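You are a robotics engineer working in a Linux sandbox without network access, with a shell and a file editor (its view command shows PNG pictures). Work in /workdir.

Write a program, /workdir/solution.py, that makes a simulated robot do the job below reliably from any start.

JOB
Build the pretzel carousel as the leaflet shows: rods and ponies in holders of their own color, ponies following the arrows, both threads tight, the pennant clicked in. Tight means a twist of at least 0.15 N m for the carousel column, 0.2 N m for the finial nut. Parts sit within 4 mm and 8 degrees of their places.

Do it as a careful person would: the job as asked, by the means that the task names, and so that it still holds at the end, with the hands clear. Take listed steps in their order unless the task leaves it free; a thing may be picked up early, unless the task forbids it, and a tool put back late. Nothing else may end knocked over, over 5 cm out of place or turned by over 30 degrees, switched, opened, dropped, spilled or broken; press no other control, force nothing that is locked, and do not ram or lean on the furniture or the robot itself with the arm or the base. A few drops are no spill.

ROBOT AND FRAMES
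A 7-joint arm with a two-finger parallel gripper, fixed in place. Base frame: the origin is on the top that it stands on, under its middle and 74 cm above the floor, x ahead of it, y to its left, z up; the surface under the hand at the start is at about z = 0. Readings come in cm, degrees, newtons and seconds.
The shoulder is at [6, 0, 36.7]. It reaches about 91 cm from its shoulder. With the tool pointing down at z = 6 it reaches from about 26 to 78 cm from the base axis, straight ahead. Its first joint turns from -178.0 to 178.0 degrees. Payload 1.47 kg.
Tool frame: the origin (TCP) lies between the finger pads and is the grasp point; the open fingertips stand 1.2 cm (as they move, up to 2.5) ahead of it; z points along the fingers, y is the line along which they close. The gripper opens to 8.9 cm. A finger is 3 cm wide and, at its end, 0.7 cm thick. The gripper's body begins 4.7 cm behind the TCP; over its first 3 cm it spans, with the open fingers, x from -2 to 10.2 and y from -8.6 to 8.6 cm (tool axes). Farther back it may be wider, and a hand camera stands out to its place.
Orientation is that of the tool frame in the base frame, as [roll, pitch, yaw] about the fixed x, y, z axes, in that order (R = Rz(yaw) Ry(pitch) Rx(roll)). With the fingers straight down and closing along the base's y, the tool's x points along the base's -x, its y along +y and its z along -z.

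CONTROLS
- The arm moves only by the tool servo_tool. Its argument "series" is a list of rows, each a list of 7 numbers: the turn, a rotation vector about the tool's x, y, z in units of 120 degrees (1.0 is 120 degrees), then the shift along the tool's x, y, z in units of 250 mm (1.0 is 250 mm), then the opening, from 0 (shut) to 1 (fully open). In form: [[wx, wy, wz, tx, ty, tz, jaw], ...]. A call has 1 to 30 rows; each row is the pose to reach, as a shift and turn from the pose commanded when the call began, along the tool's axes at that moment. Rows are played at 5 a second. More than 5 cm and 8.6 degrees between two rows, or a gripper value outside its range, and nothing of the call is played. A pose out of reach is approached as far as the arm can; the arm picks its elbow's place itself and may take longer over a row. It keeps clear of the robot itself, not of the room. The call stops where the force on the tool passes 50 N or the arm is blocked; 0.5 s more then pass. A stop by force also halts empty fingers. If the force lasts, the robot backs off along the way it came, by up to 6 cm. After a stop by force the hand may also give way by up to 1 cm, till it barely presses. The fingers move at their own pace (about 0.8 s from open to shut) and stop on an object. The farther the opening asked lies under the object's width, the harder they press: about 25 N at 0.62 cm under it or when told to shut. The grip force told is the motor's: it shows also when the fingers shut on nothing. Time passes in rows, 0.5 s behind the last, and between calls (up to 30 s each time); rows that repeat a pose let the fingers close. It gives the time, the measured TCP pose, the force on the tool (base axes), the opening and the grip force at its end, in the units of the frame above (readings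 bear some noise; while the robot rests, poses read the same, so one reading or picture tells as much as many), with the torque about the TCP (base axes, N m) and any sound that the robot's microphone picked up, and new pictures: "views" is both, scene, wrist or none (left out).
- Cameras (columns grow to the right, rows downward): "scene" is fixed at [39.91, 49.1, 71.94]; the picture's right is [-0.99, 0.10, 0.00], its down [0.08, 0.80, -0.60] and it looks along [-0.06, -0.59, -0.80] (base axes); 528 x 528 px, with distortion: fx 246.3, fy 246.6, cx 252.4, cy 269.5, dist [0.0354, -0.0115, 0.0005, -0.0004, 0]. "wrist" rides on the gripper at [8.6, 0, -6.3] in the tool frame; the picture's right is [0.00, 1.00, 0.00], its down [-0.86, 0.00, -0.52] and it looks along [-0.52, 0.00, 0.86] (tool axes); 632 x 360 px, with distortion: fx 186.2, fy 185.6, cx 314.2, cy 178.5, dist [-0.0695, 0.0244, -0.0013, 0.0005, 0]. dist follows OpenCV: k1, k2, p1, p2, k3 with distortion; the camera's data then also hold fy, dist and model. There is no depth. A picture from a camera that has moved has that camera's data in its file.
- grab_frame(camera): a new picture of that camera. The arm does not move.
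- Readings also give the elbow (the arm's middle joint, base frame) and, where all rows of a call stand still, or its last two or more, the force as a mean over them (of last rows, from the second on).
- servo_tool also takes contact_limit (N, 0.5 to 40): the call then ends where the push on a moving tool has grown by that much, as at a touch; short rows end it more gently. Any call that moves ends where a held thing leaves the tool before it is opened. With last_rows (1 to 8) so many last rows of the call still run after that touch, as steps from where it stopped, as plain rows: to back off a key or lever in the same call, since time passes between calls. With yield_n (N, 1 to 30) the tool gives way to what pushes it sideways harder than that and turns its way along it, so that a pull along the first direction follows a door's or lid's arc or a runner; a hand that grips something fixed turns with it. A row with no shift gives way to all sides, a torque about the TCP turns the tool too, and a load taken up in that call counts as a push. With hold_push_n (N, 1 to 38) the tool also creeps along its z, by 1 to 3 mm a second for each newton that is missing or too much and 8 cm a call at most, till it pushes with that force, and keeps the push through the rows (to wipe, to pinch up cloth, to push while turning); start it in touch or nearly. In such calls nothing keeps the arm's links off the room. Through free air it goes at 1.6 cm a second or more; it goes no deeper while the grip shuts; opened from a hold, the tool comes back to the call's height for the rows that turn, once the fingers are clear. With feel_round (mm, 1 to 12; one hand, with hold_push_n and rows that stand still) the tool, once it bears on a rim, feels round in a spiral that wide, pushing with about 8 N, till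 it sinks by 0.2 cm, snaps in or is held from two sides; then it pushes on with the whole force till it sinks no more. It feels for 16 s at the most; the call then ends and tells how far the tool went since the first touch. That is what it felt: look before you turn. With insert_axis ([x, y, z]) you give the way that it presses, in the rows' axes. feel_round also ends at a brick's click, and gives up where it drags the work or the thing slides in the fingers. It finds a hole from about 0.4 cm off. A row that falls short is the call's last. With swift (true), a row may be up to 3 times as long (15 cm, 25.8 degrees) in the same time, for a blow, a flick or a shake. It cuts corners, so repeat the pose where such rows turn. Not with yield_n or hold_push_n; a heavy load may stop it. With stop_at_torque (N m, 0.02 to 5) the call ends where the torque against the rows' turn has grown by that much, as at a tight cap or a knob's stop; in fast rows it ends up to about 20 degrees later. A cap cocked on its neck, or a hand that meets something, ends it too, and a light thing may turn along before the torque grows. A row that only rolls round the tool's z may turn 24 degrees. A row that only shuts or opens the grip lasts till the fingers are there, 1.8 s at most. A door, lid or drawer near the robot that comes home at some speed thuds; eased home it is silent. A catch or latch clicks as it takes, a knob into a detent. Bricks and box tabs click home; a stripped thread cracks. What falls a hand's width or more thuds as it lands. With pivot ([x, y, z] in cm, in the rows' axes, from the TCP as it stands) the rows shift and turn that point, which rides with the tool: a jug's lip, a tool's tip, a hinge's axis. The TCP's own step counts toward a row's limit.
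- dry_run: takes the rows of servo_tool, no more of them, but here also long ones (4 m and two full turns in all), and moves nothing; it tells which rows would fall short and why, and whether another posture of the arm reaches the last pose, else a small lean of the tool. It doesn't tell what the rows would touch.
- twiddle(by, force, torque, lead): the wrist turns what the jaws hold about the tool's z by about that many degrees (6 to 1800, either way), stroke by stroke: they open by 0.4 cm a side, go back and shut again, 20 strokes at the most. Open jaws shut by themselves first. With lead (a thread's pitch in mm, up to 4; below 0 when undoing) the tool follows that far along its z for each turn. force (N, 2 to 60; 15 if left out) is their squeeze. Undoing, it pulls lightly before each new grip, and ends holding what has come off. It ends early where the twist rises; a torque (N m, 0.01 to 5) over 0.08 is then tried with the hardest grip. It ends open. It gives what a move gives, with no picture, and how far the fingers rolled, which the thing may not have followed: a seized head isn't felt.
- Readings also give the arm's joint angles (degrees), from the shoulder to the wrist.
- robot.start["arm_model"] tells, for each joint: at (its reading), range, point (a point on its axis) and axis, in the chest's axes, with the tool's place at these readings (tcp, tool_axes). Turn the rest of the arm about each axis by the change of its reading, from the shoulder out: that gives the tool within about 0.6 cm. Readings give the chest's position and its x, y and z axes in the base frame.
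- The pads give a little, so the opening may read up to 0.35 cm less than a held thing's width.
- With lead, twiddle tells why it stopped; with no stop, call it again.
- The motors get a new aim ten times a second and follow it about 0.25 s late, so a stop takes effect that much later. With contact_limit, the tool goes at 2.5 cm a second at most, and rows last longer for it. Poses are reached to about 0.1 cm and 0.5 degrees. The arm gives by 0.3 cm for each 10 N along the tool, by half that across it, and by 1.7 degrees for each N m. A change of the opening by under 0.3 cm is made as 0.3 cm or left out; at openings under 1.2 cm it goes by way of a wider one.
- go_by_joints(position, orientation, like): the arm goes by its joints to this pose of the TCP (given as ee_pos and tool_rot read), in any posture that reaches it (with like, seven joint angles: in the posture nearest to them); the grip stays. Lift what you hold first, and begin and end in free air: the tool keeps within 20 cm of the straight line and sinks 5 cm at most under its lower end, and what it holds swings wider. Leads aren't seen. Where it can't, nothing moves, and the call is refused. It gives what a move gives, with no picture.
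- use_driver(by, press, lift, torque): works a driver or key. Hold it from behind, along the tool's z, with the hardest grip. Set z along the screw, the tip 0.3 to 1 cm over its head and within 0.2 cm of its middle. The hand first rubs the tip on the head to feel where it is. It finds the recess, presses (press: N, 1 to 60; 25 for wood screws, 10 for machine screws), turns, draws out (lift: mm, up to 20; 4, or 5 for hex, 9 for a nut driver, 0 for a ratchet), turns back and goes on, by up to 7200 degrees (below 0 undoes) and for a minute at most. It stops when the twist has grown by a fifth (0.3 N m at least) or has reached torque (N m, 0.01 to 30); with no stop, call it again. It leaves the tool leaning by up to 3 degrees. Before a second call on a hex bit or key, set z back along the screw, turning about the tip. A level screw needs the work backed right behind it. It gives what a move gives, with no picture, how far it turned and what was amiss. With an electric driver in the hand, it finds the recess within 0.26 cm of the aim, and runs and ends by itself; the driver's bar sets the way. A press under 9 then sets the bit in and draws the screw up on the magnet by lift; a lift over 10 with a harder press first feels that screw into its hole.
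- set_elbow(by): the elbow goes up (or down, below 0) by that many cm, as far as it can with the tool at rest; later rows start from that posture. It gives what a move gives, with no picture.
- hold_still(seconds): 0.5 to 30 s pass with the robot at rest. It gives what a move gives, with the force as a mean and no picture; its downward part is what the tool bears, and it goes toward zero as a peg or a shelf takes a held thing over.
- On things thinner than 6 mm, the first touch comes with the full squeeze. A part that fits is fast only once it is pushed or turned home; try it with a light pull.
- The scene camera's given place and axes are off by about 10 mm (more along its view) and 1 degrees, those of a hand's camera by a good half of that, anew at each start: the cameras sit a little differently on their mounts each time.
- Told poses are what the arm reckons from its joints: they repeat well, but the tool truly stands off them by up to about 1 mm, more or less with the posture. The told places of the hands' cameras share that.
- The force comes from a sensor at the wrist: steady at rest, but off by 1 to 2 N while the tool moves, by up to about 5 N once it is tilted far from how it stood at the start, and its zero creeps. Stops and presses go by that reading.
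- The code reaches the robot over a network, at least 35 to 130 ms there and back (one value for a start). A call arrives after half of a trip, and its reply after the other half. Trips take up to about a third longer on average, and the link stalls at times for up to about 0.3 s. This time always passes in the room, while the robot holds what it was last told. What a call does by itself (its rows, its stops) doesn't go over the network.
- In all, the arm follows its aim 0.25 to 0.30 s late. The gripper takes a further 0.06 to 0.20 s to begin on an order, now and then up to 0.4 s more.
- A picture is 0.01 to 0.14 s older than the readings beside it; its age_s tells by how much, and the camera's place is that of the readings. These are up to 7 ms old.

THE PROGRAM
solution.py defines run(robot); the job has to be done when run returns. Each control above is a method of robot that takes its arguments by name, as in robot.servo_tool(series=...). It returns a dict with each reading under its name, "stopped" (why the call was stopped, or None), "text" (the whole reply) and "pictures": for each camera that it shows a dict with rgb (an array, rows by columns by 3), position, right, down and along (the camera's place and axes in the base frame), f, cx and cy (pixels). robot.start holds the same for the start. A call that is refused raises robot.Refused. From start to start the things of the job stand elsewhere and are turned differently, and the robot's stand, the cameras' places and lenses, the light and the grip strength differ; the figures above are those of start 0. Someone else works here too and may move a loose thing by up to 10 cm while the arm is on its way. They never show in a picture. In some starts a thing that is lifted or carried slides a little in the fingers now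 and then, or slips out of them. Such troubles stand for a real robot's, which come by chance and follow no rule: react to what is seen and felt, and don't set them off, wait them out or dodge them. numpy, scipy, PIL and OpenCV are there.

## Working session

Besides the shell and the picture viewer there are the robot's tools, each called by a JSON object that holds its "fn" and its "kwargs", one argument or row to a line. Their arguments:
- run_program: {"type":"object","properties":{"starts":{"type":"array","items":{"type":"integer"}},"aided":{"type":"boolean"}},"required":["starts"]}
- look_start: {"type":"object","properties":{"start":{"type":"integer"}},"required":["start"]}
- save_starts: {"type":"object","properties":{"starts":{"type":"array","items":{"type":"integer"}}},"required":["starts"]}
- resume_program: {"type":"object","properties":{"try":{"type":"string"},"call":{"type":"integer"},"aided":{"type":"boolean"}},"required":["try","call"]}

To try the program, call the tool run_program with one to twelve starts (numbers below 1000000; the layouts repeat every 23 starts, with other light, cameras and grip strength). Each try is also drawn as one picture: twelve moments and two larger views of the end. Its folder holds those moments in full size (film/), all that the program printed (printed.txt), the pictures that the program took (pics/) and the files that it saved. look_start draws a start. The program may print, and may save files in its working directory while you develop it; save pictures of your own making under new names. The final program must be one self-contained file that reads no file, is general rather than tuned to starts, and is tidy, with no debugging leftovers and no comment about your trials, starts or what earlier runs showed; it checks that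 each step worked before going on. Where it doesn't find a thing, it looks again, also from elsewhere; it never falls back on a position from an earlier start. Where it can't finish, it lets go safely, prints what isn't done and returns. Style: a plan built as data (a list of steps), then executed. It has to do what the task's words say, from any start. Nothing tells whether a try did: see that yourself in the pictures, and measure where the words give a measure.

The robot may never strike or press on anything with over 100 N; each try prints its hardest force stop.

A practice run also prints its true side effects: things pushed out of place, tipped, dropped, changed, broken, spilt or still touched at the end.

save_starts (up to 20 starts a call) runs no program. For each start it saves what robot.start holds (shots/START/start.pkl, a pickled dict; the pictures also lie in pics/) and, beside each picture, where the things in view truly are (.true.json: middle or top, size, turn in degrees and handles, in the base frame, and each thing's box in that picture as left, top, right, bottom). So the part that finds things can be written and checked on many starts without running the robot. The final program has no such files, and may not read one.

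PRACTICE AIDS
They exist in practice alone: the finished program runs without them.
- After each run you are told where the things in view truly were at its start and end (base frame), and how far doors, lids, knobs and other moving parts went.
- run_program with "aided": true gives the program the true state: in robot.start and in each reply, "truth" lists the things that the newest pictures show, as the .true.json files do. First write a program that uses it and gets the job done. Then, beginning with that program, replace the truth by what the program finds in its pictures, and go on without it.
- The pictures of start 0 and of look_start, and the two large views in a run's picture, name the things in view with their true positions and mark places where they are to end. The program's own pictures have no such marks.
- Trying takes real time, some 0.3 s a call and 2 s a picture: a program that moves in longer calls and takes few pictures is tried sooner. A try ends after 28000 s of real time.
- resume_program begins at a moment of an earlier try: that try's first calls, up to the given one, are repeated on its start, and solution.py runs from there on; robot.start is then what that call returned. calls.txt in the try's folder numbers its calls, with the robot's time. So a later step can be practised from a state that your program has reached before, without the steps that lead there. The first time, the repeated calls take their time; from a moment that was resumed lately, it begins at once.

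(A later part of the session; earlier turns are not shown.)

{"fn": "run_program", "kwargs": {
  "starts": [1024,1025,1026,1027,1028,1029,1030,1031,1032,1033,1034]
}}

```text
start 1024: the program ran to its end; ended at 1341 s after 604 calls; force stops 0; side effects: none; picture: runs/046_start1024/film.png
truly, at the start (base frame, cm): carousel base middle [33.4, 10.8, 2.1], turned -53.0 degrees; rod guide middle [19.8, 24.4, 1.0], turned 48.0 degrees; pink pretzel rod middle [38.3, -6.2, 7.4], turned 131.0 degrees; white pretzel rod middle [47.0, 1.2, 7.4], turned 131.0 degrees; pink pretzel rod middle [41.2, -3.7, 7.4], turned 131.0 degrees; white pretzel rod middle [49.9, 3.7, 7.4], turned 131.0 degrees; pink pretzel rod middle [44.1, -1.3, 7.4], turned 131.0 degrees; white pretzel rod middle [52.7, 6.2, 7.4], turned 131.0 degrees; blue pony middle [43.0, -17.3, 4.0], turned -78.0 degrees; yellow pony middle [48.8, -16.1, 4.0], turned -78.0 degrees; purple pony middle [54.7, -14.8, 4.0], turned -78.0 degrees; blue pony middle [44.7, -25.7, 4.0], turned -78.0 degrees; yellow pony middle [50.6, -24.5, 4.0], turned -78.0 degrees; purple pony middle [56.5, -23.3, 4.0], turned -78.0 degrees; striped canopy middle [8.3, 51.0, 2.9], turned 44.0 degrees; carousel column middle [22.7, 2.7, 1.1], turned 164.0 degrees
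truly, at the end (base frame, cm): carousel base middle [30.2, -23.9, 2.1], turned -53.0 degrees; pink pretzel rod middle [29.7, -19.9, 8.8], turned 98.0 degrees; white pretzel rod middle [26.5, -22.3, 8.8], turned -172.0 degrees; blue pony middle [25.8, -18.0, 5.6], turned -144.0 degrees; yellow pony middle [37.5, -23.0, 5.6], turned 97.0 degrees; purple pony middle [33.1, -17.0, 5.6], turned 157.0 degrees; striped canopy middle [30.3, -23.9, 15.9], turned -149.0 degrees; carousel column middle [30.2, -23.9, 11.2], turned 0.0 degrees; finial nut middle [30.2, -23.9, 20.2], turned -52.0 degrees; pennant middle [28.7, -24.5, 22.7], turned -157.0 degrees
done: make room round the base
done: screw on the column
done: seat the rod guide
done: seat the white rod
done: seat the white rod
done: seat the white rod
done: seat the pink rod
done: seat the pink rod
done: seat the pink rod
done: seat the yellow pony
done: seat the blue pony
done: seat the blue pony
done: seat the yellow pony
done: seat the purple pony
done: seat the purple pony
done: look over the base
done: seat the canopy
done: screw on the finial nut
done: click in the pennant

start 1025: the program ran to its end; ended at 1428 s after 547 calls; force stops 0; side effects: none; picture: runs/046_start1025/film.png
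truly, at the start (base frame, cm): carousel base middle [40.3, 28.1, 2.1], turned 101.0 degrees; rod guide middle [19.8, 29.6, 1.0], turned 22.0 degrees; pink pretzel rod middle [57.2, 11.8, 7.4], turned 179.0 degrees; white pretzel rod middle [57.5, 23.2, 7.4], turned 179.0 degrees; pink pretzel rod middle [57.3, 15.6, 7.4], turned 179.0 degrees; white pretzel rod middle [57.6, 27.0, 7.4], turned 179.0 degrees; pink pretzel rod middle [57.4, 19.4, 7.4], turned 179.0 degrees; white pretzel rod middle [57.7, 30.8, 7.4], turned 179.0 degrees; blue pony middle [68.9, 19.0, 4.0], turned -10.0 degrees; yellow pony middle [69.9, 24.9, 4.0], turned -10.0 degrees; purple pony middle [70.9, 30.8, 4.0], turned -10.0 degrees; blue pony middle [77.3, 17.5, 4.0], turned -10.0 degrees; yellow pony middle [78.3, 23.4, 4.0], turned -10.0 degrees; purple pony middle [79.3, 29.4, 4.0], turned -10.0 degrees; striped canopy middle [-2.1, 30.9, 2.9], turned -43.0 degrees; carousel column middle [44.3, 6.4, 1.1], turned -133.0 degrees
truly, at the end (base frame, cm): carousel base middle [40.3, 28.1, 2.1], turned 101.0 degrees; rod guide middle [40.3, 28.1, 11.4], turned 41.0 degrees; pink pretzel rod middle [37.7, 31.1, 8.8], turned -145.0 degrees; white pretzel rod middle [41.6, 31.8, 8.8], turned 176.0 degrees; pink pretzel rod middle [38.9, 24.3, 8.8], turned -109.0 degrees; white pretzel rod middle [36.3, 27.3, 8.8], turned -154.0 degrees; pink pretzel rod middle [44.2, 28.8, 8.8], turned 116.0 degrees; white pretzel rod middle [42.9, 25.0, 8.8], turned 101.0 degrees; blue pony middle [75.5, 4.4, 0.4], turned -106.0 degrees; yellow pony middle [33.3, 30.5, 5.6], turned -109.0 degrees; purple pony middle [45.9, 32.9, 5.6], turned 131.0 degrees; yellow pony middle [47.2, 25.6, 5.6],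 turned 70.0 degrees; purple pony middle [34.6, 23.3, 5.6], turned -50.0 degrees; striped canopy middle [-2.1, 30.9, 2.9], turned -43.0 degrees; carousel column middle [40.3, 28.1, 11.2], turned -41.0 degrees; finial nut middle [31.0, 3.3, 1.4], turned -141.0 degrees
done: make room round the base
done: screw on the column
done: seat the rod guide
done: seat the pink rod
done: seat the pink rod
done: seat the pink rod
done: seat the white rod
done: seat the white rod
done: seat the white rod
seat the blue pony: the blue pony is not where it was
seat the blue pony: no grip serves for the blue pony
done: seat the yellow pony
done: seat the purple pony
done: seat the blue pony
done: seat the yellow pony
done: seat the purple pony
seat the blue pony: no grip serves for the blue pony
seat the blue pony: no grip serves for the blue pony
seat the blue pony: no grip serves for the blue pony
seat the blue pony: no grip serves for the blue pony
seat the blue pony: no grip serves for the blue pony
seat the blue pony: no grip serves for the blue pony
seat the blue pony: no grip serves for the blue pony
seat the blue pony: no grip serves for the blue pony
seat the blue pony: no grip serves for the blue pony
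seat the blue pony: no grip serves for the blue pony
not done: seat the blue pony
not done: look over the base
not done: seat the canopy
not done: screw on the finial nut
not done: click in the pennant

start 1026: the program ran to its end; ended at 1692 s after 783 calls; force stops 0; side effects: none; picture: runs/046_start1026/film.png
truly, at the start (base frame, cm): carousel base middle [33.9, 14.7, 2.1], turned -55.0 degrees; rod guide middle [59.8, 13.3, 1.0], turned 23.0 degrees; pink pretzel rod middle [23.1, 1.3, 7.4], turned 48.0 degrees; white pretzel rod middle [31.6, -6.3, 7.4], turned 48.0 degrees; pink pretzel rod middle [25.9, -1.2, 7.4], turned 48.0 degrees; white pretzel rod middle [34.4, -8.9, 7.4], turned 48.0 degrees; pink pretzel rod middle [28.7, -3.8, 7.4], turned 48.0 degrees; white pretzel rod middle [37.2, -11.4, 7.4], turned 48.0 degrees; blue pony middle [22.2, -16.5, 4.0], turned -141.0 degrees; yellow pony middle [25.9, -21.2, 4.0], turned -141.0 degrees; purple pony middle [29.7, -25.9, 4.0], turned -141.0 degrees; blue pony middle [15.5, -21.9, 4.0], turned -141.0 degrees; yellow pony middle [19.2, -26.6, 4.0], turned -141.0 degrees; purple pony middle [23.0, -31.2, 4.0], turned -141.0 degrees; striped canopy middle [82.4, 23.8, 2.9], turned -158.0 degrees; carousel column middle [51.9, 2.8, 1.1], turned 155.0 degrees
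truly, at the end (base frame, cm): carousel base middle [34.2, 21.4, 2.1], turned -55.0 degrees; blue pony middle [29.9, 27.4, 5.6], turned -145.0 degrees; purple pony middle [37.3, 28.1, 5.6], turned 155.0 degrees; striped canopy middle [34.2, 21.4, 15.9], turned -130.0 degrees; finial nut middle [34.2, 21.4, 20.2], turned -171.0 degrees; pennant middle [34.4, 23.0, 22.7], turned 83.0 degrees
done: make room round the base
screw on the column: something is in the way
done: screw on the column
done: seat the rod guide
done: seat the white rod
done: seat the white rod
done: seat the white rod
done: seat the pink rod
done: seat the pink rod
done: seat the pink rod
done: seat the purple pony
done: seat the purple pony
seat the yellow pony: the arm was stopped on its way: the held thing left the tool; the commanded pose is now the measured one
done: seat the yellow pony
seat the yellow pony: the yellow pony is not where it was
seat the yellow pony: the arm was stopped on its way: the held thing left the tool; the commanded pose is now the measured one
done: seat the yellow pony
done: seat the blue pony
done: seat the blue pony
done: look over the base
done: seat the canopy
done: screw on the finial nut
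done: click in the pennant

start 1027: the program ran to its end; ended at 1326 s after 599 calls; force stops 0; side effects: none; picture: runs/046_start1027/film.png
truly, at the start (base frame, cm): carousel base middle [31.8, 7.0, 2.1], turned 39.0 degrees; rod guide middle [44.8, -6.4, 1.0], turned 47.0 degrees; pink pretzel rod middle [23.1, -9.3, 7.4], turned 36.0 degrees; white pretzel rod middle [29.9, -18.5, 7.4], turned 36.0 degrees; pink pretzel rod middle [25.4, -12.3, 7.4], turned 36.0 degrees; white pretzel rod middle [32.1, -21.5, 7.4], turned 36.0 degrees; pink pretzel rod middle [27.6, -15.4, 7.4], turned 36.0 degrees; white pretzel rod middle [34.4, -24.6, 7.4], turned 36.0 degrees; blue pony middle [8.8, -19.4, 4.0], turned -125.0 degrees; yellow pony middle [13.7, -22.9, 4.0], turned -125.0 degrees; purple pony middle [18.6, -26.3, 4.0], turned -125.0 degrees; blue pony middle [3.9, -26.4, 4.0], turned -125.0 degrees; yellow pony middle [8.8, -29.9, 4.0], turned -125.0 degrees; purple pony middle [13.7, -33.3, 4.0], turned -125.0 degrees; striped canopy middle [72.0, 21.8, 2.9], turned 71.0 degrees; carousel column middle [55.9, 12.2, 1.1], turned 179.0 degrees
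truly, at the end (base frame, cm): carousel base middle [32.5, 29.8, 2.1], turned 39.0 degrees; rod guide middle [32.5, 29.8, 11.4], turned 157.0 degrees; pink pretzel rod middle [35.0, 26.7, 8.8], turned 9.0 degrees; white pretzel rod middle [31.0, 26.1, 8.8], turned 40.0 degrees; pink pretzel rod middle [28.6, 29.2, 8.8], turned -141.0 degrees; blue pony middle [38.2, 34.5, 5.6], turned 129.0 degrees; yellow pony middle [33.7, 22.5, 5.6], turned 9.0 degrees; purple pony middle [39.4, 27.2, 5.6], turned 68.0 degrees; blue pony middle [26.7, 25.1, 5.6], turned -52.0 degrees; purple pony middle [25.6, 32.5, 5.6], turned -112.0 degrees; striped canopy middle [32.5, 29.8, 15.9], turned 106.0 degrees; carousel column middle [32.5, 29.8, 11.2], turned 154.0 degrees; finial nut middle [32.5, 29.8, 20.2], turned 21.0 degrees; pennant middle [32.2, 31.5, 22.7], turned 98.0 degrees
done: make room round the base
done: screw on the column
done: seat the rod guide
done: seat the white rod
done: seat the white rod
done: seat the white rod
done: seat the pink rod
done: seat the pink rod
done: seat the pink rod
done: seat the purple pony
done: seat the yellow pony
done: seat the purple pony
done: seat the blue pony
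done: seat the yellow pony
done: seat the blue pony
done: look over the base
done: seat the canopy
done: screw on the finial nut
done: click in the pennant

start 1028: the program ran to its end; ended at 1298 s after 584 calls; force stops 0; side effects: none; picture: runs/046_start1028/film.png
truly, at the start (base frame, cm): carousel base middle [26.6, 14.1, 2.1], turned -86.0 degrees; rod guide middle [32.8, 35.0, 1.0], turned -95.0 degrees; pink pretzel rod middle [23.3, -4.3, 7.4], turned 94.0 degrees; white pretzel rod middle [34.6, -3.5, 7.4], turned 94.0 degrees; pink pretzel rod middle [27.1, -4.0, 7.4], turned 94.0 degrees; white pretzel rod middle [38.4, -3.2, 7.4], turned 94.0 degrees; pink pretzel rod middle [30.8, -3.8, 7.4], turned 94.0 degrees; white pretzel rod middle [42.2, -2.9, 7.4], turned 94.0 degrees; blue pony middle [17.9, -18.0, 4.0], turned -73.0 degrees; yellow pony middle [23.7, -16.3, 4.0], turned -73.0 degrees; purple pony middle [29.4, -14.6, 4.0], turned -73.0 degrees; blue pony middle [20.4, -26.3, 4.0], turned -73.0 degrees; yellow pony middle [26.1, -24.6, 4.0], turned -73.0 degrees; purple pony middle [31.9, -22.9, 4.0], turned -73.0 degrees; striped canopy middle [38.2, 55.5, 2.9], turned 123.0 degrees; carousel column middle [7.1, 43.8, 1.1], turned 89.0 degrees
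truly, at the end (base frame, cm): carousel base middle [34.7, 17.3, 2.1], turned -86.0 degrees; blue pony middle [34.3, 24.7, 5.6], turned -177.0 degrees; yellow pony middle [28.1, 20.6, 5.6], turned -116.0 degrees; striped canopy middle [34.8, 17.3, 15.9], turned 114.0 degrees; finial nut middle [34.7, 17.3, 20.2], turned -94.0 degrees; pennant middle [33.9, 18.7, 22.7], turned 121.0 degrees; leaflet middle [56.0, 13.3, 13.3], turned -91.0 degrees
done: make room round the base
done: screw on the column
done: seat the rod guide
done: seat the white rod
done: seat the white rod
done: seat the white rod
done: seat the pink rod
done: seat the pink rod
done: seat the pink rod
done: seat the purple pony
done: seat the yellow pony
done: seat the blue pony
done: seat the purple pony
done: seat the yellow pony
done: seat the blue pony
done: look over the base
done: seat the canopy
screw on the finial nut: the finial nut is not where it was
done: screw on the finial nut
done: click in the pennant

start 1029: the program ran to its end; ended at 2068 s after 1023 calls; force stops 0; side effects: none; picture: runs/046_start1029/film.png
truly, at the start (base frame, cm): carousel base middle [27.3, 21.7, 2.1], turned 123.0 degrees; rod guide middle [56.0, 11.1, 1.0], turned -145.0 degrees; pink pretzel rod middle [26.7, -3.4, 7.4], turned 42.0 degrees; white pretzel rod middle [34.2, -11.9, 7.4], turned 42.0 degrees; pink pretzel rod middle [29.2, -6.2, 7.4], turned 42.0 degrees; white pretzel rod middle [36.8, -14.8, 7.4], turned 42.0 degrees; pink pretzel rod middle [31.7, -9.1, 7.4], turned 42.0 degrees; white pretzel rod middle [39.3, -17.6, 7.4], turned 42.0 degrees; blue pony middle [19.7, -14.3, 4.0], turned -141.0 degrees; yellow pony middle [23.5, -19.0, 4.0],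 turned -141.0 degrees; purple pony middle [27.3, -23.6, 4.0], turned -141.0 degrees; blue pony middle [13.1, -19.8, 4.0], turned -141.0 degrees; yellow pony middle [16.9, -24.4, 4.0], turned -141.0 degrees; purple pony middle [20.7, -29.1, 4.0], turned -141.0 degrees; striped canopy middle [68.8, 36.5, 2.9], turned -36.0 degrees; carousel column middle [78.2, 20.6, 1.1], turned -130.0 degrees
truly, at the end (base frame, cm): carousel base middle [38.5, 13.2, 2.1], turned 123.0 degrees; blue pony middle [34.5, 19.4, 5.6], turned -147.0 degrees; purple pony middle [41.9, 19.8, 5.6], turned 153.0 degrees; striped canopy middle [38.5, 13.2, 15.9], turned -20.0 degrees; finial nut middle [38.5, 13.2, 20.2], turned -91.0 degrees; pennant middle [39.3, 14.7, 22.7], turned 63.0 degrees
done: make room round the base
done: screw on the column
seat the rod guide: the rod guide is not where it was
done: seat the rod guide
done: seat the white rod
done: seat the white rod
done: seat the white rod
done: seat the pink rod
done: seat the pink rod
done: seat the pink rod
done: seat the purple pony
seat the purple pony: the purple pony is not where it was
seat the purple pony: the purple pony doesn't go in
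done: make room round the base
done: seat the purple pony
seat the yellow pony: things don't stand as planned
done: seat the yellow pony
done: seat the yellow pony
done: seat the blue pony
seat the blue pony: something is in the way
seat the blue pony: the fingers don't get round the blue pony
seat the blue pony: the fingers don't get round the blue pony
seat the blue pony: the fingers don't get round the blue pony
seat the blue pony: things don't stand as planned
seat the blue pony: the blue pony doesn't go in
seat the blue pony: go_by_joints was refused: it found no way there; nothing moved
seat the blue pony: go_by_joints was refused: it found no way there; nothing moved
done: seat the blue pony
done: look over the base
seat the canopy: the canopy is not where it was
done: seat the canopy
done: screw on the finial nut
done: click in the pennant

start 1030: the program ran to its end; ended at 1353 s after 664 calls; force stops 0; side effects: none; picture: runs/046_start1030/film.png
truly, at the start (base frame, cm): carousel base middle [37.8, -2.5, 2.1], turned -135.0 degrees; rod guide middle [53.1, 8.2, 1.0], turned -153.0 degrees; pink pretzel rod middle [22.0, -6.1, 7.4], turned 49.0 degrees; white pretzel rod middle [30.6, -13.5, 7.4], turned 49.0 degrees; pink pretzel rod middle [24.9, -8.6, 7.4], turned 49.0 degrees; white pretzel rod middle [33.5, -16.0, 7.4], turned 49.0 degrees; pink pretzel rod middle [27.8, -11.0, 7.4], turned 49.0 degrees; white pretzel rod middle [36.4, -18.5, 7.4], turned 49.0 degrees; blue pony middle [17.9, -18.9, 4.0], turned -156.0 degrees; yellow pony middle [20.3, -24.4, 4.0], turned -156.0 degrees; purple pony middle [22.7, -29.9, 4.0], turned -156.0 degrees; blue pony middle [10.0, -22.3, 4.0], turned -156.0 degrees; yellow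 pony middle [12.4, -27.8, 4.0], turned -156.0 degrees; purple pony middle [14.8, -33.3, 4.0], turned -156.0 degrees; striped canopy middle [72.3, 21.2, 2.9], turned -14.0 degrees; carousel column middle [22.2, 5.1, 1.1], turned -152.0 degrees
truly, at the end (base frame, cm): carousel base middle [37.8, -2.5, 2.1], turned -135.0 degrees; white pretzel rod middle [38.9, 1.3, 8.8], turned 76.0 degrees; blue pony middle [43.1, 2.8, 5.6], turned 135.0 degrees; yellow pony middle [35.9, 4.7, 5.6], turned -166.0 degrees; purple pony middle [30.7, -0.5, 5.6], turned -105.0 degrees; striped canopy middle [37.8, -2.5, 15.9], turned -26.0 degrees; finial nut middle [37.8, -2.5, 20.2], turned 79.0 degrees; pennant middle [39.0, -1.3, 22.7], turned 46.0 degrees
done: make room round the base
done: screw on the column
done: seat the rod guide
done: seat the white rod
done: seat the white rod
done: seat the white rod
done: seat the pink rod
done: seat the pink rod
done: seat the pink rod
done: seat the purple pony
done: seat the purple pony
done: seat the yellow pony
done: seat the yellow pony
done: seat the blue pony
done: seat the blue pony
done: look over the base
done: seat the canopy
done: screw on the finial nut
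done: click in the pennant

start 1031: the program ran to its end; ended at 1239 s after 552 calls; force stops 0; side effects: none; picture: runs/046_start1031/film.png
truly, at the start (base frame, cm): carousel base middle [32.3, 36.0, 2.1], turned -86.0 degrees; rod guide middle [34.8, 56.5, 1.0], turned -165.0 degrees; pink pretzel rod middle [20.9, 21.8, 7.4], turned 87.0 degrees; white pretzel rod middle [32.3, 21.2, 7.4], turned 87.0 degrees; pink pretzel rod middle [24.7, 21.6, 7.4], turned 87.0 degrees; white pretzel rod middle [36.1, 21.0, 7.4], turned 87.0 degrees; pink pretzel rod middle [28.5, 21.4, 7.4], turned 87.0 degrees; white pretzel rod middle [39.9, 20.8, 7.4], turned 87.0 degrees; blue pony middle [28.3, 1.9, 4.0], turned -54.0 degrees; yellow pony middle [33.1, 5.4, 4.0], turned -54.0 degrees; purple pony middle [37.9, 9.0, 4.0], turned -54.0 degrees; blue pony middle [33.3, -5.1, 4.0], turned -54.0 degrees; yellow pony middle [38.2, -1.5, 4.0], turned -54.0 degrees; purple pony middle [43.0, 2.0, 4.0], turned -54.0 degrees; striped canopy middle [33.2, 77.6, 2.9], turned 54.0 degrees; carousel column middle [14.8, 33.2, 1.1], turned 4.0 degrees
truly, at the end (base frame, cm): carousel base middle [32.3, 36.0, 2.1], turned -86.0 degrees; white pretzel rod middle [30.1, 39.3, 8.8], turned 117.0 degrees; blue pony middle [31.9, 43.4, 5.6], turned -177.0 degrees; yellow pony middle [25.6, 39.3, 5.6], turned -117.0 degrees; purple pony middle [26.1, 31.8, 5.6], turned -56.0 degrees; striped canopy middle [32.3, 36.0, 15.9], turned 52.0 degrees; finial nut middle [32.3, 36.0, 20.2], turned 157.0 degrees; pennant middle [32.6, 37.6, 22.7], turned 79.0 degrees; leaflet middle [55.5, 38.5, 13.3], turned -93.0 degrees
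done: make room round the base
screw on the column: something is in the way
done: screw on the column
done: seat the rod guide
done: seat the white rod
seat the white rod: the arm was stopped on its way: the held thing left the tool; the commanded pose is now the measured one
solution.py:1440: UserWarning: Gimbal lock detected. Setting third angle to zero since it is not possible to uniquely determine all angles.
  self.swing(posture, goal)
done: seat the white rod
done: seat the white rod
done: seat the pink rod
done: seat the pink rod
done: seat the pink rod
done: seat the purple pony
done: seat the purple pony
done: seat the yellow pony
done: seat the blue pony
done: seat the yellow pony
done: seat the blue pony
done: look over the base
done: seat the canopy
done: screw on the finial nut
done: click in the pennant

start 1032: the program ran to its end; ended at 1233 s after 550 calls; force stops 0; side effects: none; picture: runs/046_start1032/film.png
truly, at the start (base frame, cm): carousel base middle [33.9, -3.4, 2.1], turned -51.0 degrees; rod guide middle [28.2, 22.6, 1.0], turned 37.0 degrees; pink pretzel rod middle [44.8, -15.6, 7.4], turned 129.0 degrees; white pretzel rod middle [53.6, -8.4, 7.4], turned 129.0 degrees; pink pretzel rod middle [47.7, -13.2, 7.4], turned 129.0 degrees; white pretzel rod middle [56.5, -6.0, 7.4], turned 129.0 degrees; pink pretzel rod middle [50.7, -10.8, 7.4], turned 129.0 degrees; white pretzel rod middle [59.5, -3.6, 7.4], turned 129.0 degrees; blue pony middle [54.7, -28.8, 4.0], turned -24.0 degrees; yellow pony middle [57.1, -23.3, 4.0], turned -24.0 degrees; purple pony middle [59.5, -17.8, 4.0], turned -24.0 degrees; blue pony middle [62.5, -32.3, 4.0], turned -24.0 degrees; yellow pony middle [65.0, -26.8,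 4.0], turned -24.0 degrees; purple pony middle [67.4, -21.3, 4.0], turned -24.0 degrees; striped canopy middle [6.9, 33.8, 2.9], turned 96.0 degrees; carousel column middle [46.8, 7.8, 1.1], turned -58.0 degrees
truly, at the end (base frame, cm): carousel base middle [34.6, -36.5, 2.1], turned -51.0 degrees; pink pretzel rod middle [34.0, -32.5, 8.8], turned 114.0 degrees; white pretzel rod middle [37.8, -33.9, 8.8], turned 114.0 degrees; yellow pony middle [27.3, -37.6, 5.6], turned -82.0 degrees; blue pony middle [30.0, -30.6, 5.6], turned -141.0 degrees; purple pony middle [37.4, -29.6, 5.6], turned 158.0 degrees; striped canopy middle [34.7, -36.4, 15.9], turned 132.0 degrees; finial nut middle [34.6, -36.5, 20.2], turned -109.0 degrees; pennant middle [33.0, -36.7, 22.7], turned -171.0 degrees
done: make room round the base
done: screw on the column
done: seat the rod guide
done: seat the pink rod
done: seat the pink rod
done: seat the pink rod
done: seat the white rod
done: seat the white rod
done: seat the white rod
done: seat the yellow pony
done: seat the purple pony
done: seat the blue pony
done: seat the yellow pony
done: seat the purple pony
done: seat the blue pony
done: look over the base
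done: seat the canopy
done: screw on the finial nut
done: click in the pennant

start 1033: the program ran to its end; ended at 1189 s after 543 calls; force stops 0; side effects: none; picture: runs/046_start1033/film.png
truly, at the start (base frame, cm): carousel base middle [47.1, 1.3, 2.1], turned -136.0 degrees; rod guide middle [63.4, 14.5, 1.0], turned -121.0 degrees; pink pretzel rod middle [25.7, 0.3, 7.4], turned 40.0 degrees; white pretzel rod middle [33.1, -8.4, 7.4], turned 40.0 degrees; pink pretzel rod middle [28.2, -2.6, 7.4], turned 40.0 degrees; white pretzel rod middle [35.5, -11.3, 7.4], turned 40.0 degrees; pink pretzel rod middle [30.6, -5.5, 7.4], turned 40.0 degrees; white pretzel rod middle [38.0, -14.2, 7.4], turned 40.0 degrees; blue pony middle [16.3, -15.8, 4.0], turned -113.0 degrees; yellow pony middle [21.8, -18.2, 4.0], turned -113.0 degrees; purple pony middle [27.3, -20.6, 4.0], turned -113.0 degrees; blue pony middle [12.9, -23.7, 4.0], turned -113.0 degrees; yellow pony middle [18.4, -26.1, 4.0], turned -113.0 degrees; purple pony middle [23.9, -28.5, 4.0], turned -113.0 degrees; striped canopy middle [73.7, 31.1, 2.9], turned 48.0 degrees; carousel column middle [41.9, 27.0, 1.1], turned 32.0 degrees
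truly, at the end (base frame, cm): carousel base middle [47.1, 1.3, 2.1], turned -136.0 degrees; white pretzel rod middle [43.2, 0.3, 8.8], turned -1.0 degrees; pink pretzel rod middle [44.3, 4.1, 8.8], turned 165.0 degrees; white pretzel rod middle [48.2, 5.1, 8.8], turned 75.0 degrees; blue pony middle [41.8, -3.9, 5.6], turned -46.0 degrees; blue pony middle [52.4, 6.4, 5.6], turned 133.0 degrees; yellow pony middle [45.3, 8.4, 5.6], turned -166.0 degrees; purple pony middle [40.0, 3.3, 5.6], turned -106.0 degrees; striped canopy middle [47.0, 1.3, 15.9], turned 26.0 degrees; carousel column middle [47.1, 1.3, 11.2], turned 19.0 degrees; finial nut middle [47.1, 1.3, 20.2], turned 80.0 degrees; pennant middle [48.2, 2.4, 22.7], turned 45.0 degrees; leaflet middle [64.3, -14.8, 13.3], turned -135.0 degrees
done: make room round the base
done: screw on the column
done: seat the rod guide
done: seat the white rod
done: seat the white rod
done: seat the white rod
done: seat the pink rod
done: seat the pink rod
done: seat the pink rod
done: seat the purple pony
done: seat the purple pony
done: seat the yellow pony
done: seat the blue pony
done: seat the yellow pony
done: seat the blue pony
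done: look over the base
done: seat the canopy
done: screw on the finial nut
done: click in the pennant

start 1034: the program ran to its end; ended at 2049 s after 974 calls; force stops 0; side effects: none; picture: runs/046_start1034/film.png
truly, at the start (base frame, cm): carousel base middle [39.5, 8.1, 2.1], turned 51.0 degrees; rod guide middle [64.7, 13.2, 1.0], turned -137.0 degrees; pink pretzel rod middle [25.6, -1.4, 7.4], turned 43.0 degrees; white pretzel rod middle [33.4, -9.8, 7.4], turned 43.0 degrees; pink pretzel rod middle [28.2, -4.2, 7.4], turned 43.0 degrees; white pretzel rod middle [35.9, -12.6, 7.4], turned 43.0 degrees; pink pretzel rod middle [30.8, -7.0, 7.4], turned 43.0 degrees; white pretzel rod middle [38.5, -15.4, 7.4], turned 43.0 degrees; blue pony middle [16.9, -14.5, 4.0], turned -126.0 degrees; yellow pony middle [21.7, -18.0, 4.0], turned -126.0 degrees; purple pony middle [26.6, -21.5, 4.0], turned -126.0 degrees; blue pony middle [11.9, -21.5, 4.0], turned -126.0 degrees; yellow pony middle [16.7, -25.0, 4.0], turned -126.0 degrees; purple pony middle [21.6, -28.5, 4.0], turned -126.0 degrees; striped canopy middle [79.3, 26.1, 2.9], turned -147.0 degrees; carousel column middle [47.1, 28.2, 1.1], turned -6.0 degrees
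truly, at the end (base frame, cm): carousel base middle [39.4, 8.2, 2.1], turned 51.0 degrees; rod guide middle [39.4, 8.1, 11.4], turned -69.0 degrees; pink pretzel rod middle [42.6, 5.7, 8.8], turned -24.0 degrees; white pretzel rod middle [43.2, 9.6, 8.8], turned 87.0 degrees; pink pretzel rod middle [35.7, 6.7, 8.8], turned -24.0 degrees; white pretzel rod middle [38.7, 4.2, 8.8], turned -3.0 degrees; pink pretzel rod middle [40.0, 12.1, 8.8], turned 111.0 degrees; white pretzel rod middle [36.4, 10.6, 8.8], turned 141.0 degrees; blue pony middle [34.8, 2.4, 5.6], turned -39.0 degrees; yellow pony middle [42.1, 1.2, 5.6], turned 21.0 degrees; purple pony middle [46.7, 6.9, 5.6], turned 80.0 degrees; blue pony middle [44.2, 13.9, 5.6], turned 140.0 degrees; yellow pony middle [36.8, 15.1, 5.6], turned -160.0 degrees; striped canopy middle [79.3, 26.1, 2.9], turned -147.0 degrees; carousel column middle [39.4, 8.2, 11.2], turned 52.0 degrees; finial nut middle [59.9, 39.0, 1.4], turned 102.0 degrees
done: make room round the base
done: screw on the column
seat the rod guide: the rod guide is not where it was
done: seat the rod guide
done: seat the white rod
done: seat the white rod
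done: seat the white rod
done: seat the pink rod
done: seat the pink rod
done: seat the pink rod
seat the purple pony: there is no free way
seat the purple pony: there is no free way
seat the purple pony: there is no free way
seat the purple pony: there is no free way
seat the purple pony: things don't stand as planned
seat the purple pony: the purple pony doesn't go in
seat the purple pony: there is no free way
seat the purple pony: there is no free way
seat the purple pony: there is no free way
seat the purple pony: there is no free way
seat the purple pony: the purple pony doesn't go in
seat the purple pony: the arm was stopped on its way: the held thing left the tool; the commanded pose is now the measured one
seat the purple pony: the purple pony is not where it was
done: seat the purple pony
done: seat the yellow pony
done: seat the yellow pony
done: seat the blue pony
done: seat the blue pony
not done: seat the purple pony
not done: look over the base
not done: seat the canopy
not done: screw on the finial nut
not done: click in the pennant
```

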